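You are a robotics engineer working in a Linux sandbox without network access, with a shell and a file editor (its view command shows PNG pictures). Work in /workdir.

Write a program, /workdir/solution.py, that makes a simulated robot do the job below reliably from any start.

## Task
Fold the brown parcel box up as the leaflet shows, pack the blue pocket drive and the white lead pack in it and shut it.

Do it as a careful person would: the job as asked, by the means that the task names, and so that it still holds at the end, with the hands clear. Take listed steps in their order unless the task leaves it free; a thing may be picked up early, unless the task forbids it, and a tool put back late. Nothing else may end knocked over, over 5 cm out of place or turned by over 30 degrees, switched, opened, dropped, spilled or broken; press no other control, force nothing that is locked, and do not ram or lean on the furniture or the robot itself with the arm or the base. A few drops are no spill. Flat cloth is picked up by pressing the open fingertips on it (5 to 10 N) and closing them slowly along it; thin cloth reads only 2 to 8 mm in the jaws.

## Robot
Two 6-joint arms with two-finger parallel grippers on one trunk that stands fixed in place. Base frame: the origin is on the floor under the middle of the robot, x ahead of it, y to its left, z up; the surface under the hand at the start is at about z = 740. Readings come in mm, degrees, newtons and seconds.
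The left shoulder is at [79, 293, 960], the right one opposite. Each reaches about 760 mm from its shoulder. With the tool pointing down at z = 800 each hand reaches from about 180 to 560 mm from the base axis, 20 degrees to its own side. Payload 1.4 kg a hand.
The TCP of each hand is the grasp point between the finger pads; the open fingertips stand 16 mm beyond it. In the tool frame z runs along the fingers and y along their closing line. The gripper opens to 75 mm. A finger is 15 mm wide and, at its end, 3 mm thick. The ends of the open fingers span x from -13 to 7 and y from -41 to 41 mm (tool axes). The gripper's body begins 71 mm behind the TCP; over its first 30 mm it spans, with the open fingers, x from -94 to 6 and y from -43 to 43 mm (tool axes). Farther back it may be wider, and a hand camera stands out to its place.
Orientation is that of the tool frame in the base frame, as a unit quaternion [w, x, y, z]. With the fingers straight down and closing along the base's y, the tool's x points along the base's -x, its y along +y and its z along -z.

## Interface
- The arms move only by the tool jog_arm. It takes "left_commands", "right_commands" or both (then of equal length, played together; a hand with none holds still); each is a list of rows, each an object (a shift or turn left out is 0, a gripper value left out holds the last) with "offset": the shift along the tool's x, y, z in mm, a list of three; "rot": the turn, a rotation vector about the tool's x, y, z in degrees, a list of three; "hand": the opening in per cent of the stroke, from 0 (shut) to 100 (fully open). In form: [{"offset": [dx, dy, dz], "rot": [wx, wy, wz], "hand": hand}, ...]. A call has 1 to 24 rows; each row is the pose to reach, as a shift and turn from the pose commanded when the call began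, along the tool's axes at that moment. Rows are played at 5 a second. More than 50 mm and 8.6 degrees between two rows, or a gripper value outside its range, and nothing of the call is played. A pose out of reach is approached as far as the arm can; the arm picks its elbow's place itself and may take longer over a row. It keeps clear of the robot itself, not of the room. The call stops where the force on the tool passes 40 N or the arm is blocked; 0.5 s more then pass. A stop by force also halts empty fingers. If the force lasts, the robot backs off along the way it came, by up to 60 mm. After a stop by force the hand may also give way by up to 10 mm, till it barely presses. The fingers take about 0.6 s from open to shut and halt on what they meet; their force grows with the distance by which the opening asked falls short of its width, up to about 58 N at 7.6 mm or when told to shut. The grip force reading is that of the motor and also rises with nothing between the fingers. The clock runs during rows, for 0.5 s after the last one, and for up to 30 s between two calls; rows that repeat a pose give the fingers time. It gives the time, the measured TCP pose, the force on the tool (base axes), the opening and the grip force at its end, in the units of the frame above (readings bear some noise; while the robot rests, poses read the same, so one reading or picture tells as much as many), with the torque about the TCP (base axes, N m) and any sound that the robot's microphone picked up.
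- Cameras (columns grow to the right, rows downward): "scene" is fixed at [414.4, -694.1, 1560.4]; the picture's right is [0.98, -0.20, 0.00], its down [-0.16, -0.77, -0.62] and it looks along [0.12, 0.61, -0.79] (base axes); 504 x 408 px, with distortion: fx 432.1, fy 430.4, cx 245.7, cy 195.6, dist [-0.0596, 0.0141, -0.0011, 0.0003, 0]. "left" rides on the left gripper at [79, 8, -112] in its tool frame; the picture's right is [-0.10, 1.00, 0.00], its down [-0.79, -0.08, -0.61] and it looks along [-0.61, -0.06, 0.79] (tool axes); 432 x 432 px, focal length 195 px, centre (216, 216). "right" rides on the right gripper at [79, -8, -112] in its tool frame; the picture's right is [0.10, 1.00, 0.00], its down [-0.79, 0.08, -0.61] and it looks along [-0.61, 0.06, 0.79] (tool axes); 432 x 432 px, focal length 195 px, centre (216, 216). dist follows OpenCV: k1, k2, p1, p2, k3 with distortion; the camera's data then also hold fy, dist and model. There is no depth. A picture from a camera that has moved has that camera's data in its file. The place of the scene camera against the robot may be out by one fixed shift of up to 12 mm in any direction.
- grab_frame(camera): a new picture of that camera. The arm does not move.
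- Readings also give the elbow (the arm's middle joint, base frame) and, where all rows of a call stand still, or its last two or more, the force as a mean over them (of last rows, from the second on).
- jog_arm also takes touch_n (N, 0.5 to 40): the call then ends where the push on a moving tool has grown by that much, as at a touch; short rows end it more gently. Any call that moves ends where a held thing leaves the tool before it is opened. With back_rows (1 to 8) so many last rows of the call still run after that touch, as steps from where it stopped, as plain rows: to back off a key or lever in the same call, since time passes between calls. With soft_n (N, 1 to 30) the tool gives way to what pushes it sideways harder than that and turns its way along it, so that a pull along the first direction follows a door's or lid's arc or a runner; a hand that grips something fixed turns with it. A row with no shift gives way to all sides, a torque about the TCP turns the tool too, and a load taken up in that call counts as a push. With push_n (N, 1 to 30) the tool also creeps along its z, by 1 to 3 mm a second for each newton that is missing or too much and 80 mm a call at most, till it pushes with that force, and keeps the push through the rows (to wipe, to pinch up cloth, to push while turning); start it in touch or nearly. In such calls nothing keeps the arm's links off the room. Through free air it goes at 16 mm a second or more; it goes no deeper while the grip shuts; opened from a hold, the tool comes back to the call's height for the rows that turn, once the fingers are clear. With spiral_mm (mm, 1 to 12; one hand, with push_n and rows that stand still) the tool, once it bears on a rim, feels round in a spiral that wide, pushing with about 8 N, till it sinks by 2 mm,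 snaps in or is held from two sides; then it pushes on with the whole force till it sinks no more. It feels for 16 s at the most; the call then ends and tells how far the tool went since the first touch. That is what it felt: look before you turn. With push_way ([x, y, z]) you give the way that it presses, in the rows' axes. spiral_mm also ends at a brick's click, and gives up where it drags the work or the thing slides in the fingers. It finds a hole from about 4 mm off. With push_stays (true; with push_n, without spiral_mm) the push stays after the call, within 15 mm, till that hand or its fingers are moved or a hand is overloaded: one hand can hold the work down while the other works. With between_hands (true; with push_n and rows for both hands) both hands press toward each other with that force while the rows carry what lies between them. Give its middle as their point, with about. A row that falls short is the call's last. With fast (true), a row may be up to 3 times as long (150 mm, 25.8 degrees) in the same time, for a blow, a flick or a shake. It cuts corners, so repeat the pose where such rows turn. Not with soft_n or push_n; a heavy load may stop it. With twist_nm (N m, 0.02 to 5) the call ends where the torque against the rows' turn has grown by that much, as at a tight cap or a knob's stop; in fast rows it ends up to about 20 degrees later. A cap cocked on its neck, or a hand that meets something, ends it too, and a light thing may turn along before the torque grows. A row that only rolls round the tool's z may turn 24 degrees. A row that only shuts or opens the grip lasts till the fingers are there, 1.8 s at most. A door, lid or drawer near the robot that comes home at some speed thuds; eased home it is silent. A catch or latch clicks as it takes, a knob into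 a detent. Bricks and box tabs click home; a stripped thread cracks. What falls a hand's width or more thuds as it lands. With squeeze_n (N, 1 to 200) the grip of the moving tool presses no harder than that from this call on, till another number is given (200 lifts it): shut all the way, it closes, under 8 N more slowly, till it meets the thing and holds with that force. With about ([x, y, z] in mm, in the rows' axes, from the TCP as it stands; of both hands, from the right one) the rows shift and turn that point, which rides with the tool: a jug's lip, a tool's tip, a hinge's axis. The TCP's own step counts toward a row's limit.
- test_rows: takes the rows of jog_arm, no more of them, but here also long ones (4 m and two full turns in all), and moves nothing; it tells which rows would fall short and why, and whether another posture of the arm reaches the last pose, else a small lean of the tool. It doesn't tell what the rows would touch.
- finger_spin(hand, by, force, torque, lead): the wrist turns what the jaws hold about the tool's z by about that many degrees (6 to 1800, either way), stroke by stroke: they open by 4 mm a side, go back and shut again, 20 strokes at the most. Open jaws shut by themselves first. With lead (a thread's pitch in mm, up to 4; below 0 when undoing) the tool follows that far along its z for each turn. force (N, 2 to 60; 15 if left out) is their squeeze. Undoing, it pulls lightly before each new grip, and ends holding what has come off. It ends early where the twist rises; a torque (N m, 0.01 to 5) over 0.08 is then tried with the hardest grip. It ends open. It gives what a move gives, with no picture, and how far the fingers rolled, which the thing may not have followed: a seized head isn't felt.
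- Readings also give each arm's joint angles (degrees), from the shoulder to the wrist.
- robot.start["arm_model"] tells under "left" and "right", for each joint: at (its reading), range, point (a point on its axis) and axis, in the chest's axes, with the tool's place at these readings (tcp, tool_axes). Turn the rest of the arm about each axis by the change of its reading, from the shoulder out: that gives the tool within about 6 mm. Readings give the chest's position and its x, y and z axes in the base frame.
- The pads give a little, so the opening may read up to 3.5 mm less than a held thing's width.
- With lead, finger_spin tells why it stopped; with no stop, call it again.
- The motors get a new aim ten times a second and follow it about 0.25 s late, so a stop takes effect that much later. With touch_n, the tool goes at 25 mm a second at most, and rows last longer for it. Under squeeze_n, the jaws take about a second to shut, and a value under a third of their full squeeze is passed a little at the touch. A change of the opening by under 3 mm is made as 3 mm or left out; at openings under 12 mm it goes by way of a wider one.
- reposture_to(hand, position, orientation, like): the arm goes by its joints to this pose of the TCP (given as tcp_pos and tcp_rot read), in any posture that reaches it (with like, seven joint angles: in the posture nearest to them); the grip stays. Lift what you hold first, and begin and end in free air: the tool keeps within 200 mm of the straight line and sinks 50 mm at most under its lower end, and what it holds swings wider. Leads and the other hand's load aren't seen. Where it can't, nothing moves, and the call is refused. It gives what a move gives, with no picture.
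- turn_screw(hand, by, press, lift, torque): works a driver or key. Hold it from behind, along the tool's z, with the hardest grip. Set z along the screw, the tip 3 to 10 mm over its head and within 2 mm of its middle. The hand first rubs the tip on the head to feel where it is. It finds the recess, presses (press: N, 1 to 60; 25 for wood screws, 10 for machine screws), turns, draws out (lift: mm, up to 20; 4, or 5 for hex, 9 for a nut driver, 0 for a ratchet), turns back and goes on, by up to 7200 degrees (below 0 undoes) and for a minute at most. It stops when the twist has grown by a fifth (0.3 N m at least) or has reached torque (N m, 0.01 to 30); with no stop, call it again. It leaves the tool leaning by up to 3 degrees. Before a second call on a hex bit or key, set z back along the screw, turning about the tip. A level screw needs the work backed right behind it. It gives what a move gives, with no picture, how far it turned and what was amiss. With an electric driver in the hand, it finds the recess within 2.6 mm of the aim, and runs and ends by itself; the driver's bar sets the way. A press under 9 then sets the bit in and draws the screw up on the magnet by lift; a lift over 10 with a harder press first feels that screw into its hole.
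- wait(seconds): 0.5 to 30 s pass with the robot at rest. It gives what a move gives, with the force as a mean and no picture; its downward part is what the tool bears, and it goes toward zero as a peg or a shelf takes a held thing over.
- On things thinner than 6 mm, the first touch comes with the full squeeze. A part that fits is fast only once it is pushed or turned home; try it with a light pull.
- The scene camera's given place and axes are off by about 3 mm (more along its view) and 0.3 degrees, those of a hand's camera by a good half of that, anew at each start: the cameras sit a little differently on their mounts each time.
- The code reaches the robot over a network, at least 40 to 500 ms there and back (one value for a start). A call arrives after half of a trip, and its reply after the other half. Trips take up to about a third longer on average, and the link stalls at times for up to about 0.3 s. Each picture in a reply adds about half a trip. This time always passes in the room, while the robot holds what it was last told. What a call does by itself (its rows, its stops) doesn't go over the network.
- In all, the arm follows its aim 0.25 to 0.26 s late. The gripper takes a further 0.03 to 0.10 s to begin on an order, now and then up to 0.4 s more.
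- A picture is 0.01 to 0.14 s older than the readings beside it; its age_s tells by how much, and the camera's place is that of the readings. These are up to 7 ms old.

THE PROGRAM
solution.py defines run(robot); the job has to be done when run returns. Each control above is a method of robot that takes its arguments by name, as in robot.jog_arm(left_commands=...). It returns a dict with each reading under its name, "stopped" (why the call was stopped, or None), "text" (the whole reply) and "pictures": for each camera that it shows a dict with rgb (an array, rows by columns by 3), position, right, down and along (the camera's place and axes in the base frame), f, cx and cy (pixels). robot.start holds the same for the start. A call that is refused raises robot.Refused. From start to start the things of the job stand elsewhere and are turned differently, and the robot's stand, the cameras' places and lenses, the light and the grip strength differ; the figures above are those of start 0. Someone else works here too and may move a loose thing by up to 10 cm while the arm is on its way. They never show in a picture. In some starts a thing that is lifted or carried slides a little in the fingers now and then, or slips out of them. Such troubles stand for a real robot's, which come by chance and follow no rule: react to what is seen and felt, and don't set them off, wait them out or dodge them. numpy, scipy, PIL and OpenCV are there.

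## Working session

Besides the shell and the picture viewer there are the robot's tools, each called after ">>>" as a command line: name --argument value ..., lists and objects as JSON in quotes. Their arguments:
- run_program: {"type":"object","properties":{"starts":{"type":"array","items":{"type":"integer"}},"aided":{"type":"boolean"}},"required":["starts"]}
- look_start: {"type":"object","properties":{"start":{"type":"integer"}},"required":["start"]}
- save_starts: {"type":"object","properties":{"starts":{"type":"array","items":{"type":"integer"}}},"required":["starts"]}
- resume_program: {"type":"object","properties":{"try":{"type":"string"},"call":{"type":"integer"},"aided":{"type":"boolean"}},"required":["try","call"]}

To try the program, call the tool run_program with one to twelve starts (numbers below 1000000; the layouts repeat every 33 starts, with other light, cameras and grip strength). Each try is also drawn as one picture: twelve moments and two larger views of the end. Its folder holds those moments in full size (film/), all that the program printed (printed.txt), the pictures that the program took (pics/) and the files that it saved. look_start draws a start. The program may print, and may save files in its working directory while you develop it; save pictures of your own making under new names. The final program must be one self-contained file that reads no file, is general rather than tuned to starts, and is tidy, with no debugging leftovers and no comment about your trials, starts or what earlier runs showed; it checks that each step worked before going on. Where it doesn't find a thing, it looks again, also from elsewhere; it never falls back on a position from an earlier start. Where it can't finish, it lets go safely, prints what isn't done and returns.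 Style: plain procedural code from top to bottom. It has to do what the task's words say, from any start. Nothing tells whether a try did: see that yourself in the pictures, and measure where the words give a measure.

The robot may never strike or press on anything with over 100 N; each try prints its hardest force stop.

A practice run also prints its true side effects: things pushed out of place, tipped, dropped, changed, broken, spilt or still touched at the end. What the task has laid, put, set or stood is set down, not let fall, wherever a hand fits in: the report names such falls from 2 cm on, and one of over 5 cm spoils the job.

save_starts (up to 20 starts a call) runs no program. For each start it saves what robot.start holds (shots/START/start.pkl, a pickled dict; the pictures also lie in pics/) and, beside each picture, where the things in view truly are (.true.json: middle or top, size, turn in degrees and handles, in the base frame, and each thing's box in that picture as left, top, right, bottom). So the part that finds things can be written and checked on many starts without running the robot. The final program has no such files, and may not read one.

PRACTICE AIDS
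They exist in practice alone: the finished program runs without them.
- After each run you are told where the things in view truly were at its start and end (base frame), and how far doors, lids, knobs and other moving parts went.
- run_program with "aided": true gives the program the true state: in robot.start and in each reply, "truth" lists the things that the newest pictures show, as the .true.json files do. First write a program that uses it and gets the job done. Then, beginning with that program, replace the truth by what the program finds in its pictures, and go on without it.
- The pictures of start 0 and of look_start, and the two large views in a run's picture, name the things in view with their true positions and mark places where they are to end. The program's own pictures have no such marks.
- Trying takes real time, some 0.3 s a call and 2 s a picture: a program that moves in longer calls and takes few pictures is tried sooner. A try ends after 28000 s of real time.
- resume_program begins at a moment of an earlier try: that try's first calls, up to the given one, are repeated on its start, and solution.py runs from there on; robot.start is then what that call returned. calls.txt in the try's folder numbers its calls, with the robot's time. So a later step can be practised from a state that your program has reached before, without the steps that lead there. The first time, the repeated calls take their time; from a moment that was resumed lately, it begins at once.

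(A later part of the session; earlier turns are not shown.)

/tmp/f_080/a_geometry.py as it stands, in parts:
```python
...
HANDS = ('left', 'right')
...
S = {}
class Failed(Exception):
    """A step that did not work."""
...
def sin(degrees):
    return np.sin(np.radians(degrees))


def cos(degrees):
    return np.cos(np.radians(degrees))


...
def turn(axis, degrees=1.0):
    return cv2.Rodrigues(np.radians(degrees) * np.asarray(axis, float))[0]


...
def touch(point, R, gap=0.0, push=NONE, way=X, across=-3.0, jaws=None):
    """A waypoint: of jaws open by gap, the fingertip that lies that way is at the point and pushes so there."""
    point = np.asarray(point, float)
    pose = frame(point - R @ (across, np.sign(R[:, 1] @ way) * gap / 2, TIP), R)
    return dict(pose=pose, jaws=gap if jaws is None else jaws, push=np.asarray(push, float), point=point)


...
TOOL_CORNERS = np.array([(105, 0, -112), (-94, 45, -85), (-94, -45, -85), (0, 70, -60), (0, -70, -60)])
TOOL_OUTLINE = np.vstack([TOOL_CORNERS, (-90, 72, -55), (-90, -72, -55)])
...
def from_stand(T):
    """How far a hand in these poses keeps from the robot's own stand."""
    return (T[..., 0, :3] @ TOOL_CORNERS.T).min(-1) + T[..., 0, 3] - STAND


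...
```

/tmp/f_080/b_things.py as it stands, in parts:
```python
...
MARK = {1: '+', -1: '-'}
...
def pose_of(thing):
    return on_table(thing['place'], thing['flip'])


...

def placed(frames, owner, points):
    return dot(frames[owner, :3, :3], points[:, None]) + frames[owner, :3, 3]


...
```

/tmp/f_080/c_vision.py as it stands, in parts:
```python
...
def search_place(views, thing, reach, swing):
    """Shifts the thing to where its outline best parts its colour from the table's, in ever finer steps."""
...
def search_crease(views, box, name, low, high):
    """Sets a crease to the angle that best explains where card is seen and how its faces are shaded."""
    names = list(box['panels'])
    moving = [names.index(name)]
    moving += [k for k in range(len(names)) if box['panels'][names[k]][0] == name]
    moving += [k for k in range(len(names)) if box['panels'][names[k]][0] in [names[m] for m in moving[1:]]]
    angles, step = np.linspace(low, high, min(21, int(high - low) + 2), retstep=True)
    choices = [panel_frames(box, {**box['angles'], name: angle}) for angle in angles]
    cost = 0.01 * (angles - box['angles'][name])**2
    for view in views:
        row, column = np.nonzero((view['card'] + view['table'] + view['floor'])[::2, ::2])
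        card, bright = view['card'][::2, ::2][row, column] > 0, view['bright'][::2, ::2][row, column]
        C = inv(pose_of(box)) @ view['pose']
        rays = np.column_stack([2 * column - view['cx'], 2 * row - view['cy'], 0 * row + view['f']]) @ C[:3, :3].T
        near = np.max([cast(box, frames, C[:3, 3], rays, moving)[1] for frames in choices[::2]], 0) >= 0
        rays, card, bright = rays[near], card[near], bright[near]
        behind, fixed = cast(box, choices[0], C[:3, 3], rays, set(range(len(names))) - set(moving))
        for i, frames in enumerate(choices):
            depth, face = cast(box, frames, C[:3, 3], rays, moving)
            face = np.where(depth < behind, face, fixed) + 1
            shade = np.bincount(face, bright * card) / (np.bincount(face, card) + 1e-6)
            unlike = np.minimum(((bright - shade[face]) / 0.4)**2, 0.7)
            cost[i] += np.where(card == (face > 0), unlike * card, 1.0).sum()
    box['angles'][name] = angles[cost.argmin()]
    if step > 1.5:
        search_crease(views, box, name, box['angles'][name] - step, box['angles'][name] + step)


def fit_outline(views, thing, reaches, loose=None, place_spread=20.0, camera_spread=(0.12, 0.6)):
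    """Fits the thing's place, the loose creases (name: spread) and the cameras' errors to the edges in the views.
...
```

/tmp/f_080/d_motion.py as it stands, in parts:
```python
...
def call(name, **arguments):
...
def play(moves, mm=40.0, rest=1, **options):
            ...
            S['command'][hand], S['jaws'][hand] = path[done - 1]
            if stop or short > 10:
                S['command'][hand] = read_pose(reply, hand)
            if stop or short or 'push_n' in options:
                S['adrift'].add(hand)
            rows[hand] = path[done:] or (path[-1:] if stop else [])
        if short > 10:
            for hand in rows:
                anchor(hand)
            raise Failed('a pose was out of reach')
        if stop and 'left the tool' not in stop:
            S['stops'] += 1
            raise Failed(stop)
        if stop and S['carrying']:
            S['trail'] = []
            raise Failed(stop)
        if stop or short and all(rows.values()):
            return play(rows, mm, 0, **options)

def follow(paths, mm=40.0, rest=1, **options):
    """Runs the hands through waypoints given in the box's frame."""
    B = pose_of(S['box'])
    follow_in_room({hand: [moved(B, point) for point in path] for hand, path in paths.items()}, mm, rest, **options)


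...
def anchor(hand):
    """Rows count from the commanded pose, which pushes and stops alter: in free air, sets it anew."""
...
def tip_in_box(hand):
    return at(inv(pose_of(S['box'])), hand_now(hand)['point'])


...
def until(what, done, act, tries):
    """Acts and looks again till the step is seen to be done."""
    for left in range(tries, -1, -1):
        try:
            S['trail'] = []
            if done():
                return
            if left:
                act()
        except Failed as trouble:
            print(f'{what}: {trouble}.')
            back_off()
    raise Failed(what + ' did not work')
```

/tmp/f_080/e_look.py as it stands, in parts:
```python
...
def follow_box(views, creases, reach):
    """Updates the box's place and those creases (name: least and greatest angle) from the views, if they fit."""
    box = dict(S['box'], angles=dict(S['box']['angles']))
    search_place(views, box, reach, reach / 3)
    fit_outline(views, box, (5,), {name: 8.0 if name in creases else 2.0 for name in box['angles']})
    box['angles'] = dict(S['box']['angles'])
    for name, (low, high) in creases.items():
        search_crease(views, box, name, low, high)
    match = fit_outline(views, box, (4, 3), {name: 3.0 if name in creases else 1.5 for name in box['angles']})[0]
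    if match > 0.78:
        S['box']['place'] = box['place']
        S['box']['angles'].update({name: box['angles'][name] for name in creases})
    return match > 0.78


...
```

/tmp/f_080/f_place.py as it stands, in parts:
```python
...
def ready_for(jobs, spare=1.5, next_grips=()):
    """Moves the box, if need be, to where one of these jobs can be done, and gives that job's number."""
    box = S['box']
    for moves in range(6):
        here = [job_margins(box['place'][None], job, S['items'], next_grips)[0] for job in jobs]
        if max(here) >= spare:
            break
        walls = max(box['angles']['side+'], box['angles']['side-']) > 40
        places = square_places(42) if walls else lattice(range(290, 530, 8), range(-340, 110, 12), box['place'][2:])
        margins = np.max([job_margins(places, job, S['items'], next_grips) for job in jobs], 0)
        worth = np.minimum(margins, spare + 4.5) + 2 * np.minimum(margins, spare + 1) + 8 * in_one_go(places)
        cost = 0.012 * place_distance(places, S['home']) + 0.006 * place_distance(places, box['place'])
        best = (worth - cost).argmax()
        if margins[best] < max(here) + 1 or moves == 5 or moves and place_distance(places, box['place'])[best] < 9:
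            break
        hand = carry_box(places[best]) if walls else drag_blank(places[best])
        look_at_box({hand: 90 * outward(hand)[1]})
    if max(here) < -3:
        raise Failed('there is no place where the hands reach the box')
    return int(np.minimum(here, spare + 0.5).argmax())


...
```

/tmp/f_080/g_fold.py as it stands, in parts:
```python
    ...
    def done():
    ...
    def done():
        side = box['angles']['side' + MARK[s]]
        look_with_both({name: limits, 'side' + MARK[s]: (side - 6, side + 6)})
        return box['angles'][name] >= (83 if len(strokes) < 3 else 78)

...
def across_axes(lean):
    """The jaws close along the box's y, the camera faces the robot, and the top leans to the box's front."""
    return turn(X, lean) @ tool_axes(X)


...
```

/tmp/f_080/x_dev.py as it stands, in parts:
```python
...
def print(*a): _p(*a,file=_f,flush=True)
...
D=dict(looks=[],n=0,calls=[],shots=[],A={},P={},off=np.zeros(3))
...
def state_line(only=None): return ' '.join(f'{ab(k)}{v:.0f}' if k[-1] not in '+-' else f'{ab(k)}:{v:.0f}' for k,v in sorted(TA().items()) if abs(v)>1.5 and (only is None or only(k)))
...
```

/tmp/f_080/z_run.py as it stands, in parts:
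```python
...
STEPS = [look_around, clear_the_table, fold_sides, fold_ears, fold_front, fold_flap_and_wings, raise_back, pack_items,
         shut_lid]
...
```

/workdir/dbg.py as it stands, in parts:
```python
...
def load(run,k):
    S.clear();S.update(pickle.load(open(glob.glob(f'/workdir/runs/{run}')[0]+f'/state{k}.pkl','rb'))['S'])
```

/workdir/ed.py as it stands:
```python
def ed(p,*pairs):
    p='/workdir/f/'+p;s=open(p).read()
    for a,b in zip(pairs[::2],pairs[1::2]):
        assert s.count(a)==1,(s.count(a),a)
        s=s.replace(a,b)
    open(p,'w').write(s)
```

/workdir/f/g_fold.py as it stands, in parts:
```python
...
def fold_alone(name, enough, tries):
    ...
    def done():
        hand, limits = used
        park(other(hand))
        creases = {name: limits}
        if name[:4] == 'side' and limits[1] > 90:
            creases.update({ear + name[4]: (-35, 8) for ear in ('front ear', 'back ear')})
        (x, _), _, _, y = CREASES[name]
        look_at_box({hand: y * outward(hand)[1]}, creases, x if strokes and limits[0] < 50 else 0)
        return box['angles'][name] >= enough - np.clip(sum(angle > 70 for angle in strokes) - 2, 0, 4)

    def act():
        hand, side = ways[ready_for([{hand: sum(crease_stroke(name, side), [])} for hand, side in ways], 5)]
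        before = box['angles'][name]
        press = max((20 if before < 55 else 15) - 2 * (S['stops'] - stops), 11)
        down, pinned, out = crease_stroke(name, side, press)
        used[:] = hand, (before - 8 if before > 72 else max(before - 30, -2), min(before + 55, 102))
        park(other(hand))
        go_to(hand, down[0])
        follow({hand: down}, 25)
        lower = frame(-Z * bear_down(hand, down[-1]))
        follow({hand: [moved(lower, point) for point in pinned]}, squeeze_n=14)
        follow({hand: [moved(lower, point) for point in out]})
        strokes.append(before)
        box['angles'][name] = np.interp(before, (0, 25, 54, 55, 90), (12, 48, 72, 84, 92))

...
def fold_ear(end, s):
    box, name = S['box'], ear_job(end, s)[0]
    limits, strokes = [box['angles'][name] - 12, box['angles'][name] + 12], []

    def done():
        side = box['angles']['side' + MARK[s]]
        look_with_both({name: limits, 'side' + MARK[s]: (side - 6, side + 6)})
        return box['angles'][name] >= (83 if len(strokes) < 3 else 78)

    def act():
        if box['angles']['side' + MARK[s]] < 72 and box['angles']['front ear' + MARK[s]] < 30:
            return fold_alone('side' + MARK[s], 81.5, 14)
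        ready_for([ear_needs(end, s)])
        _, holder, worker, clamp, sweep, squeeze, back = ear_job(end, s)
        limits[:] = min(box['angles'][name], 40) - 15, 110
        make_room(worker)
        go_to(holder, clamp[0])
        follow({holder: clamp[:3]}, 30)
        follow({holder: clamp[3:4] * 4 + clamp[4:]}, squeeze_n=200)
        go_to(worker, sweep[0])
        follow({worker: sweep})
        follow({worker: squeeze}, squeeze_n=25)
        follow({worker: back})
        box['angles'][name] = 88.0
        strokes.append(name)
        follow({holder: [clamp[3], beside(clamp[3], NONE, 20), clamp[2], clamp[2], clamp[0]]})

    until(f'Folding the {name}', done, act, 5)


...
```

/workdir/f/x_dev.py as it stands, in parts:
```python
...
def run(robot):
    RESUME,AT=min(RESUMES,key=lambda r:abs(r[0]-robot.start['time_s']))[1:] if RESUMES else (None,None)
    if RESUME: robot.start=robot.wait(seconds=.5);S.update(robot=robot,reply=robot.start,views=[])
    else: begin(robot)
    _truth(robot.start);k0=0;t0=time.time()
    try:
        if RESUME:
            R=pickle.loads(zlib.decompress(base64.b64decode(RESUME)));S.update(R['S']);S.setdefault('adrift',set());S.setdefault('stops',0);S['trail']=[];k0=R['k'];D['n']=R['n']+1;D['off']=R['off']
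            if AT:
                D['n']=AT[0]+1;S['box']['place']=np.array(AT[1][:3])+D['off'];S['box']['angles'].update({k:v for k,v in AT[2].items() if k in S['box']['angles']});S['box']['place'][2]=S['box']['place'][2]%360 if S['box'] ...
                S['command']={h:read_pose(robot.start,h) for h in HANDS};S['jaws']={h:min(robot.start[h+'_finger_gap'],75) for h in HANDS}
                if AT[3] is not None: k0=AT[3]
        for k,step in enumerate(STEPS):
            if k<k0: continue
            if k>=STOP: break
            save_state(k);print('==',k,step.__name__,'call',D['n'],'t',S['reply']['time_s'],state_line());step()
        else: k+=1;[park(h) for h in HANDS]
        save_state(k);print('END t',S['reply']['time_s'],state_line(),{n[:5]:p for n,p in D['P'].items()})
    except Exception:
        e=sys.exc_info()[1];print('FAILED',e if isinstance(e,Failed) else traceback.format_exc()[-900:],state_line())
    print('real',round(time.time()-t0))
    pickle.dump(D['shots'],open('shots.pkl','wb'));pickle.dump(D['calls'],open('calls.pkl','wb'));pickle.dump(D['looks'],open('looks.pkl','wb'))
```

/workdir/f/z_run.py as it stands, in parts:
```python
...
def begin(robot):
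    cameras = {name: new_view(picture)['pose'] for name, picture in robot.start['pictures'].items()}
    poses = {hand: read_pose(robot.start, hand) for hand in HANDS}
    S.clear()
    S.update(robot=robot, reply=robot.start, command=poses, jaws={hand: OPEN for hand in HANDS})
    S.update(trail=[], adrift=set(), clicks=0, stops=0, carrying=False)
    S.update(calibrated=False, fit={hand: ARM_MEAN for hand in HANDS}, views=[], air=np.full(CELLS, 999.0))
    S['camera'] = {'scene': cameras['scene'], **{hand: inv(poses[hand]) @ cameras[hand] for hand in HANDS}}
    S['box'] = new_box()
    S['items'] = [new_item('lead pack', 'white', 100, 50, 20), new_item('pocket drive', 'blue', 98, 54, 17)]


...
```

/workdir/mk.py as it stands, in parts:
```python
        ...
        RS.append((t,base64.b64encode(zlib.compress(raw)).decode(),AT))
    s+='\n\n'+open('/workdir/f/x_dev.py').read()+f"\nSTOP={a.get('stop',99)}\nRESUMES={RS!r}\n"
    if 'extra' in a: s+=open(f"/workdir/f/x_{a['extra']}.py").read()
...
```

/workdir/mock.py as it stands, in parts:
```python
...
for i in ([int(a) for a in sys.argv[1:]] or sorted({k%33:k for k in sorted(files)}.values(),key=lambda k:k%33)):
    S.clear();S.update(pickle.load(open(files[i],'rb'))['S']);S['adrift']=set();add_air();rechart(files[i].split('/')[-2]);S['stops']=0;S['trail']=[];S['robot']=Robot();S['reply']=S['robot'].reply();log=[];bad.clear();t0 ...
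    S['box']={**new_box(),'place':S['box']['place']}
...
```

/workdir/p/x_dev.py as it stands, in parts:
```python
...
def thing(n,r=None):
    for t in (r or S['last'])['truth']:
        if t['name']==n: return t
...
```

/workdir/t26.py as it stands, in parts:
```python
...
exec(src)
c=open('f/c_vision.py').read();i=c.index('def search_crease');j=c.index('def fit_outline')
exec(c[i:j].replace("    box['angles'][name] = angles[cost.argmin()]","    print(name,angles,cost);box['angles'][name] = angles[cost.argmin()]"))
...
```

```bash
cd /workdir && python3 - <<'E'
from ed import ed
ed('a_geometry.py',
"""    return (T[..., 0, :3] @ TOOL_CORNERS.T).min(-1)""","""    return (T[..., 0, :3] @ TOOL_OUTLINE.T).min(-1)""")
ed('d_motion.py',
"""                anchor(hand)
            raise Failed('a pose was out of reach')""","""                anchor(hand)
            S['wary'] += 3
            raise Failed('a pose was out of reach')""",
'''    """Acts and looks again till the step is seen to be done."""
''','''    """Acts and looks again till the step is seen to be done."""
    S['wary'] = 0
''')
ed('z_run.py',"clicks=0, stops=0,","clicks=0, stops=0, wary=0,")
ed('f_place.py',
'''    """Moves the box, if need be, to where one of these jobs can be done, and gives that job's number."""
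    box = S['box']
''','''    """Moves the box, if need be, to where one of these jobs can be done, and gives that job's number.

    Each time that an arm has fallen short in this step, more margin is asked for."""
    box, spare = S['box'], spare + S['wary']
''')
ed('e_look.py',
"""    box = dict(S['box'], angles=dict(S['box']['angles']))
    search_place(views, box, reach, reach / 3)
    fit_outline(views, box, (5,), {name: 8.0 if name in creases else 2.0 for name in box['angles']})
    box['angles'] = dict(S['box']['angles'])
""","""    box = dict(S['box'], angles=dict(S['box']['angles']))
    sure = ~np.isin(box['owner'], swung_by(box, [name for name, (low, high) in creases.items() if high - low > 15]))
    rest = dict(box, **{key: box[key][sure] for key in ('owner', 'points', 'normals') if sure.mean() > 0.7})
    search_place(views, rest, reach, reach / 3)
    fit_outline(views, rest, (5,), {name: 8.0 if name in creases else 2.0 for name in box['angles']})
    box['place'] = rest['place']
""")
ed('b_things.py',
"""def placed(frames""",'''def swung_by(thing, creases):
    """The numbers of the panels that these creases move."""
    moving = []
    for name, (parent, *_) in thing['panels'].items():
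        if name in creases or parent in moving:
            moving.append(name)
    return [list(thing['panels']).index(name) for name in moving]


def placed(frames''')
ed('c_vision.py',
"""    names = list(box['panels'])
    moving = [names.index(name)]
    moving += [k for k in range(len(names)) if box['panels'][names[k]][0] == name]
    moving += [k for k in range(len(names)) if box['panels'][names[k]][0] in [names[m] for m in moving[1:]]]
""","""    moving = swung_by(box, [name])
""","set(range(len(names))) - set(moving)","set(range(len(box['panels']))) - set(moving)")
ed('g_fold.py',
"x if strokes and limits[0] < 50 else 0","x if strokes and limits[0] < 45 else 0",
"""        used[:] = hand, (before - 8 if before > 72 else max(before - 30, -2), min(before + 55, 102))
""","""        doubt = before < 55 or strokes and before < min(strokes[-1] + 2, 72)
        used[:] = hand, (max(before - 30, -2) if doubt else before - 8, min(before + 55, 102))
""",
"""    limits, strokes = [box['angles'][name] - 12, box['angles'][name] + 12], []
""","""    limits, strokes, least = [box['angles'][name] - 12, box['angles'][name] + 12], [], [79.5]
""",
"(side - 6, side + 6)","(side - 10, side + 5)",
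"""        if box['angles']['side' + MARK[s]] < 72 and box['angles']['front ear' + MARK[s]] < 30:
            return""","""        if box['angles']['side' + MARK[s]] < least[-1] and box['angles']['front ear' + MARK[s]] < 30:
            least.append(72)
            return""",
"until(f'Folding the {name}', done, act, 5)","until(f'Folding the {name}', done, act, 6)")
ed('x_dev.py',"S.setdefault('stops',0);","S.setdefault('stops',0);S.setdefault('wary',0);")
E
sed -i "s/S\['stops'\]=0;/S['stops']=0;S['wary']=0;/" mock.py
cat > f/x_e7.py <<'E'
def pics(tag,cams=('scene','left','right')):
    ims=[cv2.resize(call('grab_frame',camera=c)['pictures'][c]['rgb'][...,::-1],(600,560)) for c in cams]
    cv2.imwrite(f'e_{tag}.png',np.hstack(ims))
def say(tag):
    B=pose_of(S['box']);r=S['reply']
    print(tag,*[f"{h[0]} {tip_in_box(h)} F{B[:3,:3].T@r[h+'_contact_force']} g{r[h+'_finger_gap']:.0f}" for h in HANDS],state_line(lambda k:k in('front','top','inner')),D['P']['brown parcel box'],S['clicks'])
def on_top(y, z, down=0.0, gap=0.0,x=64):
    return touch((x, y, z), across_axes(-56) @ turn(Y, -10), gap, -down * Z, -Z)
def exp():
    front,back=S['front hand'],S['back hand'];S['jaws'].update({front:7.5,back:0})
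    say('start')
    for k,w in enumerate(VAR):
        follow({back:[on_top(*w)]},25);call('grab_frame',camera=back);say(f'{w}')
    pics('a')
    raise Failed('done')
STEPS[4]=exp
VAR=[(-80,55),(-74,56),(-68,58),(-60,61),(-50,66),(-40,75),(-30,90)]
E
python3 mk.py res=080_start22:4:332 extra=e7
```

```text
resume 080_start22 call 332 t 668.2 ['332 668.2 s jog_arm\n']
```

>>> resume_program --try "080_start22" --call 332 --aided true

```text
start 22: the program ran to its end; ended at 678 s after 18 calls; force stops 0; side effects: carton front is still touched; carton roll is still touched; carton inner is still touched; picture: runs/083_start22/film.png
truly, at the start (base frame, mm): brown parcel box middle [479.0, -118.0, 741.0], turned -150.0 degrees; blue pocket drive middle [664.0, 227.0, 748.0], turned -12.0 degrees; brown parcel box inside top [479.0, -120.0, 743.0], turned -150.0 degrees; white lead pack middle [643.0, 78.0, 750.0], turned -112.0 degrees; brown parcel box inner wall middle [398.0, 22.0, 741.0], turned to 0.0 degrees (shut 90.0, open 0.0); brown parcel box wall top middle [412.0, -2.0, 741.0], turned to -0.0 degrees (shut 90.0, open 0.0); brown parcel box front wall middle [426.0, -26.0, 741.0], turned to -0.0 degrees (shut 90.0, open 0.0); brown parcel box right front ear middle [331.0, -79.0, 741.0], turned to -0.0 degrees (shut 90.0, open 0.0); brown parcel box right lid wing middle [498.0, -350.0, 741.0], turned to 0.0 degrees (shut 90.0, open 0.0); brown parcel box right back ear middle [437.0, -264.0, 741.0], turned to 0.0 degrees (shut 90.0, open 0.0); brown parcel box left front ear middle [519.0, 29.0, 741.0], turned to -0.0 degrees (shut 90.0, open 0.0); brown parcel box right side middle [384.0, -172.0, 741.0], turned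 to 0.0 degrees (shut 90.0, open 0.0); brown parcel box left side middle [573.0, -64.0, 741.0], turned to 0.0 degrees (shut 90.0, open 0.0); brown parcel box lid middle [582.0, -298.0, 741.0], turned to 0.0 degrees (shut 90.0, open 0.0); brown parcel box back wall middle [531.0, -210.0, 741.0], turned to -0.0 degrees (shut 90.0, open 0.0)
truly, at the end (base frame, mm): brown parcel box middle [426.0, -81.0, 764.0], turned -171.0 degrees; blue pocket drive middle [664.0, 227.0, 748.0], turned -12.0 degrees; brown parcel box inside top [427.0, -82.0, 765.0], turned -171.0 degrees; white lead pack middle [643.0, 78.0, 750.0], turned -112.0 degrees; brown parcel box front wall middle [417.0, 2.0, 783.0], turned to 89.5 degrees (shut 90.0, open 0.0); brown parcel box inner wall middle [418.0, -5.0, 783.0], turned to 86.5 degrees (shut 90.0, open 0.0); brown parcel box wall top middle [422.0, 1.0, 807.0], turned to 94.1 degrees (shut 90.0, open 0.0); brown parcel box right front ear middle [365.0, -10.0, 795.0], turned to 89.6 degrees (shut 90.0, open 0.0); brown parcel box right side middle [350.0, -92.0, 805.0], turned to 89.7 degrees (shut 90.0, open 0.0); brown parcel box left side middle [512.0, -66.0, 770.0], turned to 89.7 degrees (shut 90.0, open 0.0); brown parcel box right back ear middle [389.0, -163.0, 804.0], turned to 92.1 degrees (shut 90.0, open 0.0); brown parcel box left back ear middle [499.0, -146.0, 780.0], turned to 92.1 degrees (shut 90.0, open 0.0); brown parcel box back wall middle [444.0, -185.0, 769.0], turned to -1.3 degrees (shut 90.0, open 0.0); brown parcel box right lid wing middle [366.0, -303.0, 793.0], turned to 0.4 degrees (shut 90.0, open 0.0); brown parcel box lid middle [461.0, -285.0, 772.0], turned to -0.4 degrees (shut 90.0, open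 0.0); brown parcel box left lid wing middle [556.0, -273.0, 752.0], turned to 0.7 degrees (shut 90.0, open 0.0)
truly, parts that move: brown parcel box inner wall turns from 90 (shut) to 0 (open) degrees: 0 at the start, 0 to 86.6 on the way, 86.5 at the end; brown parcel box wall top turns from 90 (shut) to 0 (open) degrees: -0 at the start, -0 to 94.1 on the way, 94.1 at the end; brown parcel box front wall turns from 90 (shut) to 0 (open) degrees: -0 at the start, -0 to 89.7 on the way, 89.5 at the end; brown parcel box right front ear turns from 90 (shut) to 0 (open) degrees: -0 at the start, -0 to 89.6 on the way, 89.6 at the end; brown parcel box right lid wing turns from 90 (shut) to 0 (open) degrees: 0 at the start, 0 to 0.4 on the way, 0.4 at the end; brown parcel box right back ear turns from 90 (shut) to 0 (open) degrees: 0 at the start, 0 to 92.1 on the way, 92.1 at the end; brown parcel box left front ear turns from 90 (shut) to 0 (open) degrees: -0 at the start, -0 to -0 on the way, -0 at the end; brown parcel box right side turns from 90 (shut) to 0 (open) degrees: 0 at the start, 0 to 89.7 on the way, 89.7 at the end
```

```bash
cd /workdir && cat runs/083_start22/out.txt; echo; cat runs/081_start22/out.txt
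```

```text
== 4 exp call 333 t 669.3 be+:92 be-:92 F90 fe+:90 I87 s+:90 s-:90 T94
start l [ -9.9 -76.5   8.5] F[-3.6  1.4 -0.2] g9 r [ 66.  -75.6  53.4] F[ 1.   0.4 -2.3] g0 F90 I87 T94 [ 428.  -44. -179.    4.    1.] 0
(-80, 55) l [-11.1 -77.9   8.5] F[-3.6  1.   0.3] g9 r [ 64.9 -78.1  53.5] F[ 3.4  3.3 -0.2] g0 F90 I87 T94 [ 430.  -42. -178.    3.    1.] 0
(-74, 56) l [-10.4 -76.4   8.9] F[ 2.3 -3.2 -0.9] g9 r [ 63.5 -73.5  54.8] F[-0.7 -0.6 -3.3] g0 F90 I87 T94 [ 429.  -44. -178.    4.    1.] 0
(-68, 58) l [ -8.9 -73.    9.3] F[ 0.6  0.7 -0.1] g9 r [ 64.6 -68.7  56.5] F[-0.7 -2.5 -3.8] g0 F90 I87 T94 [ 428.  -49. -177.    5.    2.] 0
(-60, 61) l [ -8.5 -68.9   9.5] F[-0.9  2.7 -0.6] g9 r [ 65.  -61.8  59.9] F[-1.1 -4.1 -3.5] g0 F90 I87 T94 [ 427.  -55. -177.    7.    3.] 0
(-50, 66) l [ -6.7 -62.3  11.3] F[-1.5  5.8  2.3] g10 r [ 65.  -52.   65.3] F[-3.3 -5.9 -5.1] g0 F90 I87 T94 [ 427.  -63. -175.   10.    5.] 0
(-40, 75) l [ -5.4 -54.8  14.3] F[-3.8  8.2  3.1] g10 r [ 64.6 -41.4  71.9] F[-1.7 -8.4 -6.3] g0 F90 I86 T94 [ 429.  -71. -173.   15.    8.] 0
(-30, 90) l [ -0.6 -46.5  18.1] F[0.8 8.9 5.2] g10 r [ 65.8 -31.2  83.7] F[-3.1 -9.6 -9.9] g0 F90 I86 T94 [ 426.  -81. -171.   24.   12.] 0
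FAILED done be+:92 be-:92 F90 fe+:90 I86 s+:90 s-:90 T94
real 31

== 4 exp call 333 t 669.3 be+:92 be-:92 F90 fe+:90 fe-:90 I87 s+:90 s-:90 T94
start l [ -9.9 -76.5   8.5] F[-3.6  1.4 -0.2] g9 r [ 66.  -75.6  53.4] F[ 1.   0.4 -2.3] g0 F90 I87 T94 [ 428.  -44. -179.    4.    1.] 0
away0 l [ -9.9 -76.8   8.6] F[-2.5  0.8  0.2] g9 r [ 65.8 -81.9  62.3] F[ 0.9  0.6 -3.5] g16 F90 I87 T94 [ 428.  -43. -178.    4.    1.] 0
away1 l [ -9.9 -76.8   8.7] F[-2.6 -0.1 -0.5] g9 r [ 65.8 -81.9  62.5] F[ 1.4  1.5 -2.7] g16 F90 I87 T94 [ 428.  -43. -178.    4.    1.] 0
away2 l [ -8.3 -76.4   9.3] F[-3.2 -0.   0.9] g9 r [ 65.8 -81.2  67.1] F[ 3.6  1.3 -2.4] g16 F90 I87 T94 [ 426.  -44. -178.    6.    3.] 0
away3 l [ -2.9 -56.   16.3] F[3.9 2.5 6.5] g10 r [ 64.7 -49.4  87.8] F[-1.7 -6.9 -8.8] g16 F90 I86 T94 [ 424.  -70. -174.   19.   11.] 0
away4 l [  4.1 -10.   33.2] F[ 2.8 18.9 15.1] g12 r [ 62.7  10.9 120. ] F[ -2.9 -20.4 -17.1] g16 F90 I86 T94 [ 436. -120. -162.   52.   21.] 0
FAILED done B-2 be+:92 be-:92 F90 fe+:90 fe-:90 I86 s+:90 s-:90 T94
real 27
```

View /workdir/runs/083_start22/e_a.png

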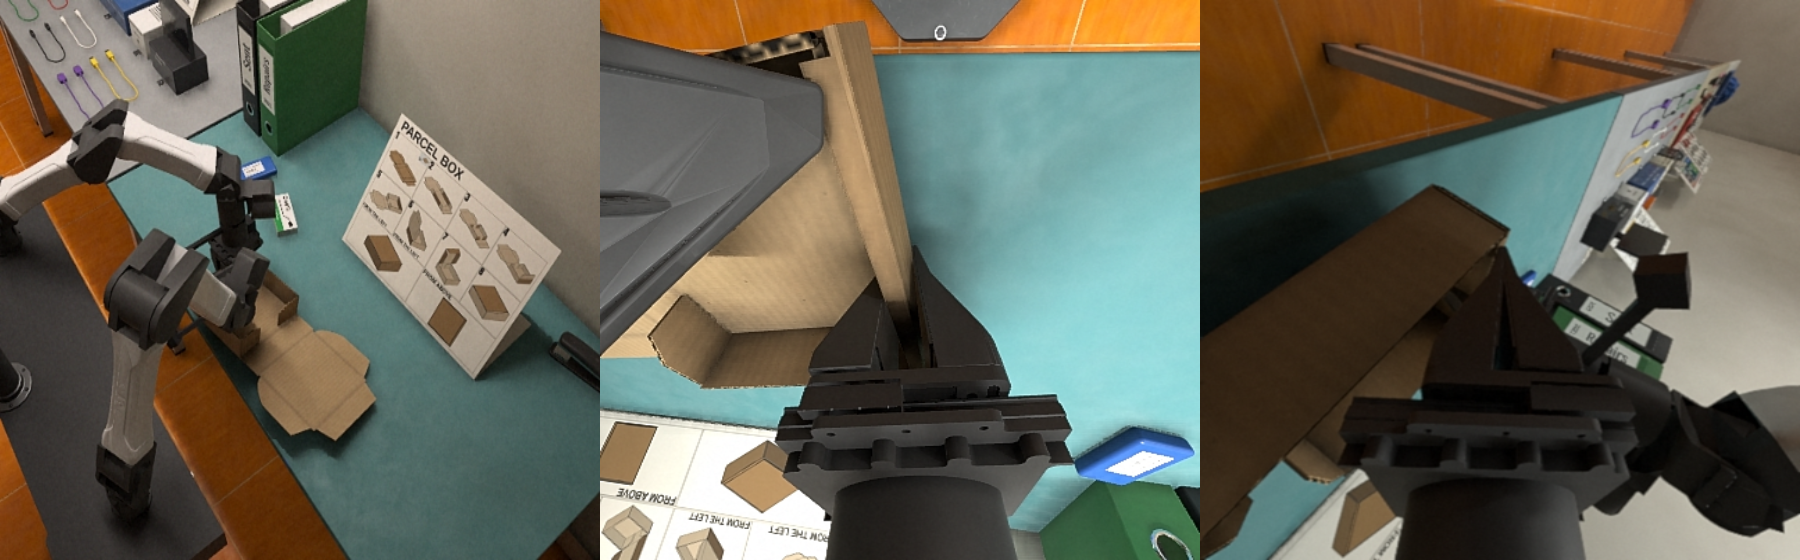

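```bash
cd /workdir && sed -i '$d' f/x_e7.py && echo 'VAR=[(-77,55,0,0,72),(-77,55,0,0,80),(-77,55,0,0,88),(-77,55,0,0,96),(-77,56,0,0,104),(-77,66,0,0,104),(-60,80,0,0,90)]' >> f/x_e7.py && python3 mk.py res=080_start22:4:332 extra=e7
```

```text
resume 080_start22 call 332 t 668.2 ['332 668.2 s jog_arm\n']
```

>>> resume_program --try "080_start22" --call 332 --aided true

```text
start 22: the program ran to its end; ended at 678 s after 18 calls; force stops 0; side effects: carton front is still touched; carton roll is still touched; carton inner is still touched; picture: runs/084_start22/film.png
truly, at the start (base frame, mm): brown parcel box middle [479.0, -118.0, 741.0], turned -150.0 degrees; blue pocket drive middle [664.0, 227.0, 748.0], turned -12.0 degrees; brown parcel box inside top [479.0, -120.0, 743.0], turned -150.0 degrees; white lead pack middle [643.0, 78.0, 750.0], turned -112.0 degrees; brown parcel box inner wall middle [398.0, 22.0, 741.0], turned to 0.0 degrees (shut 90.0, open 0.0); brown parcel box wall top middle [412.0, -2.0, 741.0], turned to -0.0 degrees (shut 90.0, open 0.0); brown parcel box front wall middle [426.0, -26.0, 741.0], turned to -0.0 degrees (shut 90.0, open 0.0); brown parcel box right front ear middle [331.0, -79.0, 741.0], turned to -0.0 degrees (shut 90.0, open 0.0); brown parcel box right lid wing middle [498.0, -350.0, 741.0], turned to 0.0 degrees (shut 90.0, open 0.0); brown parcel box right back ear middle [437.0, -264.0, 741.0], turned to 0.0 degrees (shut 90.0, open 0.0); brown parcel box left front ear middle [519.0, 29.0, 741.0], turned to -0.0 degrees (shut 90.0, open 0.0); brown parcel box right side middle [384.0, -172.0, 741.0], turned to 0.0 degrees (shut 90.0, open 0.0); brown parcel box left side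 middle [573.0, -64.0, 741.0], turned to 0.0 degrees (shut 90.0, open 0.0); brown parcel box lid middle [582.0, -298.0, 741.0], turned to 0.0 degrees (shut 90.0, open 0.0); brown parcel box back wall middle [531.0, -210.0, 741.0], turned to -0.0 degrees (shut 90.0, open 0.0)
truly, at the end (base frame, mm): brown parcel box middle [406.0, -58.0, 755.0], turned -176.0 degrees; blue pocket drive middle [664.0, 227.0, 748.0], turned -12.0 degrees; brown parcel box inside top [406.0, -60.0, 756.0], turned -176.0 degrees; white lead pack middle [643.0, 78.0, 750.0], turned -112.0 degrees; brown parcel box front wall middle [404.0, 23.0, 779.0], turned to 89.7 degrees (shut 90.0, open 0.0); brown parcel box inner wall middle [405.0, 17.0, 779.0], turned to 86.6 degrees (shut 90.0, open 0.0); brown parcel box wall top middle [408.0, 20.0, 803.0], turned to 93.9 degrees (shut 90.0, open 0.0); brown parcel box right front ear middle [350.0, 17.0, 787.0], turned to 89.6 degrees (shut 90.0, open 0.0); brown parcel box right side middle [326.0, -63.0, 792.0], turned to 89.7 degrees (shut 90.0, open 0.0); brown parcel box left side middle [492.0, -53.0, 766.0], turned to 89.7 degrees (shut 90.0, open 0.0); brown parcel box right back ear middle [358.0, -139.0, 788.0], turned to 92.1 degrees (shut 90.0, open 0.0); brown parcel box left back ear middle [470.0, -132.0, 770.0], turned to 92.1 degrees (shut 90.0, open 0.0); brown parcel box back wall middle [412.0, -164.0, 756.0], turned to 2.6 degrees (shut 90.0, open 0.0); brown parcel box right lid wing middle [323.0, -274.0, 776.0], turned to 0.4 degrees (shut 90.0, open 0.0); brown parcel box lid middle [420.0, -265.0, 761.0], turned to 0.4 degrees (shut 90.0, open 0.0); brown parcel box left lid wing middle [517.0, -262.0, 746.0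], turned to 0.9 degrees (shut 90.0, open 0.0)
truly, parts that move: brown parcel box inner wall turns from 90 (shut) to 0 (open) degrees: 0 at the start, 0 to 86.6 on the way, 86.6 at the end; brown parcel box wall top turns from 90 (shut) to 0 (open) degrees: -0 at the start, -0 to 93.9 on the way, 93.9 at the end; brown parcel box front wall turns from 90 (shut) to 0 (open) degrees: -0 at the start, -0 to 89.7 on the way, 89.7 at the end; brown parcel box right front ear turns from 90 (shut) to 0 (open) degrees: -0 at the start, -0 to 89.6 on the way, 89.6 at the end; brown parcel box right lid wing turns from 90 (shut) to 0 (open) degrees: 0 at the start, 0 to 0.4 on the way, 0.4 at the end; brown parcel box right back ear turns from 90 (shut) to 0 (open) degrees: 0 at the start, 0 to 92.1 on the way, 92.1 at the end; brown parcel box left front ear turns from 90 (shut) to 0 (open) degrees: -0 at the start, -0 to -0 on the way, -0 at the end; brown parcel box right side turns from 90 (shut) to 0 (open) degrees: 0 at the start, 0 to 89.7 on the way, 89.7 at the end
```

```bash
cd /workdir && cat runs/084_start22/out.txt
```

```text
== 4 exp call 333 t 669.3 be+:92 be-:92 F90 fe+:90 I87 s+:90 s-:90 T94
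start l [ -9.9 -76.5   8.5] F[-3.6  1.4 -0.2] g9 r [ 66.  -75.6  53.4] F[ 1.   0.4 -2.3] g0 F90 I87 T94 [ 428.  -44. -179.    4.    1.] 0
(-77, 55, 0, 0, 72) l [ -7.8 -76.3   9. ] F[-2.7  2.2  0.3] g9 r [ 69.1 -76.   55.5] F[-3.3 -0.8 -2.5] g0 F90 I87 T94 [ 425.  -44. -179.    4.    1.] 0
(-77, 55, 0, 0, 80) l [ -5.7 -77.4   9.4] F[-2.   1.9 -0.7] g9 r [ 71.9 -77.   56.7] F[-4.5  0.8 -1.6] g0 F90 I87 T94 [ 422.  -44. -179.    5.    2.] 0
(-77, 55, 0, 0, 88) l [ -2.8 -78.4   9.8] F[-0.8  1.8  0.5] g9 r [ 76.  -76.9  57.5] F[-4.9  0.1 -1.5] g0 F90 I87 T94 [ 418.  -44. -179.    5.    2.] 0
(-77, 55, 0, 0, 96) l [  1.  -78.8  10.6] F[-0.4  2.3 -0.3] g9 r [ 80.5 -77.3  58.5] F[-6.3 -0.5 -2.1] g0 F90 I87 T94 [ 413.  -44. -179.    6.    2.] 0
(-77, 56, 0, 0, 104) l [  5.2 -78.7  11.3] F[1.2 1.9 0.9] g9 r [ 85.3 -77.4  59.9] F[-6.5 -0.3 -0.4] g0 F90 I87 T94 [ 408.  -45. -180.    7.    3.] 0
(-77, 66, 0, 0, 104) l [ 11.  -76.7  12.7] F[1.5 3.4 2.2] g9 r [ 89.6 -75.2  64.8] F[-6.8 -1.2 -5.6] g0 F90 I87 T94 [ 402.  -47. -179.    9.    4.] 0
(-60, 80, 0, 0, 90) l [ 10.3 -66.9  15.1] F[-0.2  5.7  5.8] g9 r [ 82.4 -58.7  75. ] F[-1.2 -5.5 -7. ] g0 F90 I87 T94 [ 405.  -58. -176.   15.    9.] 0
FAILED done B3 be+:92 be-:92 F90 fe+:90 I87 s+:90 s-:90 T94
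real 26
```

```bash
cd /workdir && cat t29.py t30.py
```

```text
import glob,pickle
for d in sorted(glob.glob('runs/0[678]*')):
    try: C=pickle.load(open(d+'/calls.pkl','rb'))
    except: continue
    ev=[(c['n'],c['who'][0],int(c['P']['brown parcel box'][3]),int(c['P']['brown parcel box'][4])) for c in C if 'brown parcel box' in c['P'] and c['P']['brown parcel box'][3]>12]
    if ev: print(d[5:],ev[:4])
import glob,pickle,sys,numpy as np
def v(x): return '('+','.join(f'{t:.0f}' for t in x)+')'
for d in sorted(sum((glob.glob(f'runs/{p}*') for p in sys.argv[1:]),[])):
    try: C=pickle.load(open(d+'/calls.pkl','rb'))
    except: continue
    L=[c for c in C if c['who'][0].startswith('lock:')]
    if not L: continue
    l0=int(L[0]['who'][0][5:]);out=[]
    for i,c in enumerate(L):
        k=int(c['who'][0][5:])-l0
        nxt=int(L[i+1]['who'][0][5:])-l0 if i+1<len(L) else None
        if k in(0,1) and (nxt!=k or c['odd']):
            h,t=list(c['tips'].items())[0];A=c['A']
            out.append(f"{'O' if k==0 else 'S'}{v(t[0][1:])}F{t[1][2]:.0f}g{t[2]:.0f}[{A['front']:.0f},{A['top']:.0f},{A['inner']:.0f}]"+('!' if c['odd'] else ''))
    print(d[5:].replace('start',''),h[0],v(L[0]['place']),' '.join(out))
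```

```bash
cd /workdir && cat > t35.py <<'E'
import glob,pickle,sys,numpy as np
def v(x): return '('+','.join(f'{t:.1f}' for t in x)+')'
rows=[]
for d in sorted(sum((glob.glob(f'runs/{p}*') for p in sys.argv[1:]),[])):
    try: C=pickle.load(open(d+'/calls.pkl','rb'));st=pickle.load(open(d+'/state4.pkl','rb'))
    except: continue
    for i,c in enumerate(C):
        if c['who'][0].startswith('lock:') and len(c['tips'])==2:
            w=C[i-1];h=list(w['tips'])[0];fl=st['S']['box']['flip']
            def true(c):
                e=c['place'][:2]-st['off'][:2]-c['P']['brown parcel box'][:2];a=np.radians(c['place'][2]);da=np.radians((c['place'][2]-st['off'][2]-c['P']['brown parcel box'][2]+180)%360-180)
                t=c['tips'][h][0].copy();t[0]+=fl*(e[0]*np.cos(a)+e[1]*np.sin(a))-fl*da*t[1];t[1]+=-e[0]*np.sin(a)+e[1]*np.cos(a)+fl*da*t[0];return t
            hook=max(k['P']['brown parcel box'][3] for k in C[i:i+4])
            A=c['A'];rows.append((true(c)[1],f"{d[5:].replace('start','')} {h[0]} {v(c['place'])} way{v(true(w))} after{v(true(c))} F{v(c['tips'][h][1])} [{A['front']:.0f},{A['top']:.0f},{A['inner']:.0f}] {'click' if any('click' in o for o in c['odd']) else ''} {'HOOK' if hook>12 else ''}"))
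for r in sorted(rows): print(r[1])
E
python3 t35.py 075 076 077 079 080
```

```text
076_65 r (391.1,-85.7,178.5) way(66.5,-81.5,60.2) after(65.4,-83.5,57.0) F(2.4,0.2,1.1) [90,81,100] click 
075_51 r (388.6,-86.9,178.9) way(63.0,-80.6,58.6) after(64.9,-83.2,54.7) F(0.8,0.8,-2.4) [90,74,107]  
079_102 l (409.4,-164.4,6.3) way(64.8,-78.1,58.6) after(62.1,-82.9,56.7) F(2.1,6.1,2.6) [90,84,96] click 
076_47 r (375.9,-110.0,178.9) way(66.3,-80.1,59.6) after(68.1,-82.7,56.4) F(-1.2,0.2,0.5) [90,80,100] click 
079_64 r (386.7,-133.6,179.1) way(64.4,-79.7,58.7) after(60.5,-82.6,55.5) F(-1.0,0.3,-2.3) [85,90,23]  
079_107 l (389.9,-101.6,361.6) way(63.0,-81.9,59.2) after(64.3,-81.6,56.6) F(-1.0,-0.9,-0.7) [90,81,99] click 
080_53 r (372.4,86.6,179.6) way(63.3,-79.9,60.0) after(62.4,-81.4,56.2) F(1.0,1.2,-2.3) [90,80,100] click 
075_54 r (383.7,-110.4,173.4) way(68.0,-81.0,58.5) after(66.4,-81.4,56.3) F(0.8,-0.7,-0.2) [90,81,100] click 
079_54 r (381.9,-108.8,174.0) way(64.2,-80.6,58.1) after(66.8,-81.3,56.9) F(0.2,0.1,-0.2) [90,86,94] click 
076_50 r (387.1,-75.0,180.0) way(65.7,-80.4,58.4) after(65.6,-81.3,56.4) F(-0.8,0.1,-2.1) [90,75,105]  
080_107 l (381.5,-86.0,360.8) way(63.8,-79.8,59.5) after(66.0,-81.0,55.4) F(-0.8,0.3,1.6) [90,83,98] click 
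076_46 r (386.4,-86.9,179.0) way(63.2,-82.0,59.2) after(67.3,-81.0,56.1) F(0.7,0.4,-2.0) [90,83,98] click 
076_63 r (382.9,19.9,173.1) way(65.6,-78.6,58.2) after(64.6,-81.0,57.0) F(-0.0,-1.6,-0.9) [90,83,97] click 
080_62 r (389.7,-138.1,178.6) way(68.2,-79.0,58.6) after(65.0,-80.8,56.7) F(1.3,-0.3,-0.5) [90,82,98] click 
077_45 r (392.8,-87.1,179.1) way(67.3,-80.3,60.9) after(69.0,-80.6,57.1) F(0.0,-0.7,-0.9) [90,83,97] click 
080_36 l (402.6,-150.7,7.0) way(63.9,-79.1,57.7) after(63.6,-80.6,57.3) F(-0.5,-0.4,0.0) [90,83,98] click 
075_50 r (396.8,-85.1,178.9) way(65.6,-78.7,60.0) after(65.8,-80.5,56.4) F(0.2,0.0,-1.4) [90,82,99] click 
076_60 r (400.9,-100.0,185.1) way(64.6,-80.6,59.4) after(63.6,-80.5,57.3) F(1.7,0.3,1.6) [90,83,98] click 
079_45 r (394.6,-85.6,179.1) way(63.5,-79.5,59.1) after(64.3,-80.5,57.2) F(-1.5,-0.5,-0.2) [90,84,97] click 
075_56 r (404.4,-100.0,178.1) way(64.9,-79.2,61.0) after(65.2,-80.1,56.8) F(-1.9,-0.1,-1.1) [90,82,98] click 
080_61 r (396.1,-91.1,178.7) way(64.1,-79.0,57.5) after(63.6,-80.1,56.1) F(0.6,-0.7,1.8) [90,80,100] click 
079_119 r (379.6,97.2,179.6) way(64.9,-77.9,60.3) after(65.9,-80.0,54.9) F(-1.7,-2.3,-0.7) [90,86,95] click 
077_55 r (442.0,-45.8,181.2) way(63.8,-79.7,57.6) after(63.3,-79.8,55.0) F(-1.0,-0.5,-1.0) [90,72,108]  
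077_40 r (395.6,-85.0,178.0) way(62.3,-82.9,57.7) after(62.4,-79.8,55.8) F(0.4,1.0,3.7) [90,82,99] click 
077_34 r (435.8,-14.1,180.2) way(64.1,-80.6,57.8) after(63.8,-79.8,54.2) F(0.5,0.5,-2.7) [90,88,93] click 
075_52 r (387.5,-82.5,178.9) way(64.4,-79.9,60.2) after(64.4,-79.6,55.9) F(0.0,-1.1,0.9) [90,82,99] click 
080_124 r (448.5,-8.8,179.6) way(65.8,-78.1,59.1) after(65.5,-79.6,57.6) F(-1.5,-1.7,-0.4) [90,87,94] click 
075_48 r (394.6,-85.0,178.3) way(63.8,-78.9,60.4) after(65.7,-79.6,56.3) F(-0.1,0.3,-1.0) [90,82,99] click 
080_60 r (402.3,-98.3,179.2) way(64.8,-80.6,61.5) after(66.0,-79.6,57.5) F(0.3,-0.1,-1.2) [90,67,113]  
077_55 r (442.5,-50.3,181.3) way(63.1,-79.5,57.2) after(62.0,-79.5,53.7) F(-1.8,-1.1,-2.6) [90,81,100] click 
075_47 r (399.2,-92.8,189.6) way(64.9,-80.2,59.9) after(64.2,-79.5,55.5) F(0.7,-0.2,-1.1) [90,80,100] click 
075_55 r (441.4,-19.9,180.8) way(65.5,-79.6,59.4) after(65.4,-79.5,55.7) F(1.9,-0.3,-0.2) [90,72,108]  
076_34 r (436.2,-10.2,180.0) way(66.2,-78.8,61.2) after(66.7,-79.5,55.4) F(1.2,1.0,1.4) [90,83,97] click 
079_131 r (385.9,-85.8,178.2) way(66.3,-80.2,59.3) after(66.0,-79.2,58.0) F(2.8,-0.7,0.3) [90,84,97] click 
075_37 r (381.1,-86.5,177.6) way(68.5,-78.3,58.8) after(68.3,-78.9,56.1) F(-0.5,0.3,3.4) [90,81,100] click 
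075_57 r (387.5,-85.4,179.0) way(63.0,-79.4,60.0) after(63.8,-78.6,56.0) F(-2.3,-0.1,-1.2) [90,83,98] click 
075_59 r (395.0,-85.1,177.7) way(63.7,-79.3,59.9) after(60.9,-78.5,56.0) F(-0.5,-1.4,-2.1) [90,70,111]  
077_54 l (383.3,-99.7,173.1) way(-9.6,-80.4,1.0) after(-9.3,-78.2,9.4) F(-2.0,1.6,-1.9) [90,83,97]  
080_115 r (460.7,19.9,184.8) way(64.2,-80.1,58.4) after(65.1,-77.6,53.1) F(1.1,0.6,0.6) [90,92,89] click HOOK
080_102 l (408.9,-165.8,7.1) way(64.9,-78.1,58.8) after(65.2,-77.5,54.1) F(4.8,7.7,3.7) [90,93,88] click HOOK
075_59 r (394.3,-90.2,178.2) way(64.3,-75.9,59.7) after(63.3,-77.4,56.5) F(-1.9,0.1,-1.9) [90,76,105]  
079_64 r (379.5,-122.6,179.7) way(64.8,-79.2,59.1) after(64.8,-77.2,54.4) F(-1.1,0.4,-1.5) [90,94,87] click HOOK
076_62 r (385.7,-132.3,180.3) way(65.3,-79.8,59.9) after(67.2,-77.2,56.6) F(0.9,-0.0,0.2) [90,84,97] click 
080_64 r (373.0,-134.2,173.9) way(63.3,-79.1,59.7) after(63.9,-77.1,54.2) F(-0.0,-0.8,-0.2) [90,84,96] click 
077_41 l (389.6,-110.0,359.9) way(63.2,-78.1,61.4) after(63.4,-76.3,55.3) F(-0.3,0.5,-1.6) [90,78,102]  
076_61 r (396.6,-88.0,178.7) way(65.0,-78.5,59.5) after(66.6,-76.0,54.5) F(1.4,0.8,0.7) [90,92,89] click HOOK
077_62 r (385.8,-132.7,179.6) way(62.4,-79.4,59.1) after(63.9,-76.0,58.7) F(-0.2,-1.1,-0.7) [90,91,90] click HOOK
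079_115 r (462.4,22.5,184.8) way(65.3,-78.2,58.8) after(68.4,-75.9,56.0) F(2.1,0.2,0.1) [90,90,91] click HOOK
080_22 r (425.7,-47.4,181.2) way(65.0,-78.7,59.0) after(65.9,-75.7,53.4) F(4.0,1.2,0.1) [90,94,87] click HOOK
077_54 r (383.3,-99.7,173.1) way(66.0,-81.2,59.4) after(69.4,-74.8,45.8) F(-1.6,-2.6,21.6) [90,82,98] click 
079_34 r (450.6,-8.2,179.8) way(64.7,-78.5,60.6) after(64.7,-73.8,52.2) F(-1.2,0.2,-1.3) [90,80,100] click 
079_36 l (428.0,-132.7,6.6) way(64.6,-76.5,59.4) after(63.6,-73.6,50.5) F(1.7,2.8,-1.1) [90,89,92] click 
077_64 r (373.8,-134.4,173.8) way(62.0,-79.1,60.0) after(66.5,-73.5,45.8) F(0.6,-3.7,19.3) [90,80,100] click 
079_41 l (388.6,-96.9,360.5) way(64.4,-78.0,60.8) after(64.8,-73.2,53.2) F(1.3,0.7,-2.1) [90,79,102]  
077_53 r (382.1,60.2,170.8) way(64.2,-78.3,58.5) after(66.3,-69.7,41.5) F(-2.3,-3.8,20.5) [90,77,103]  
077_36 l (409.9,-144.5,8.0) way(64.4,-77.9,57.6) after(62.8,-56.6,21.5) F(-0.9,0.1,-1.2) [90,84,96] click 
```

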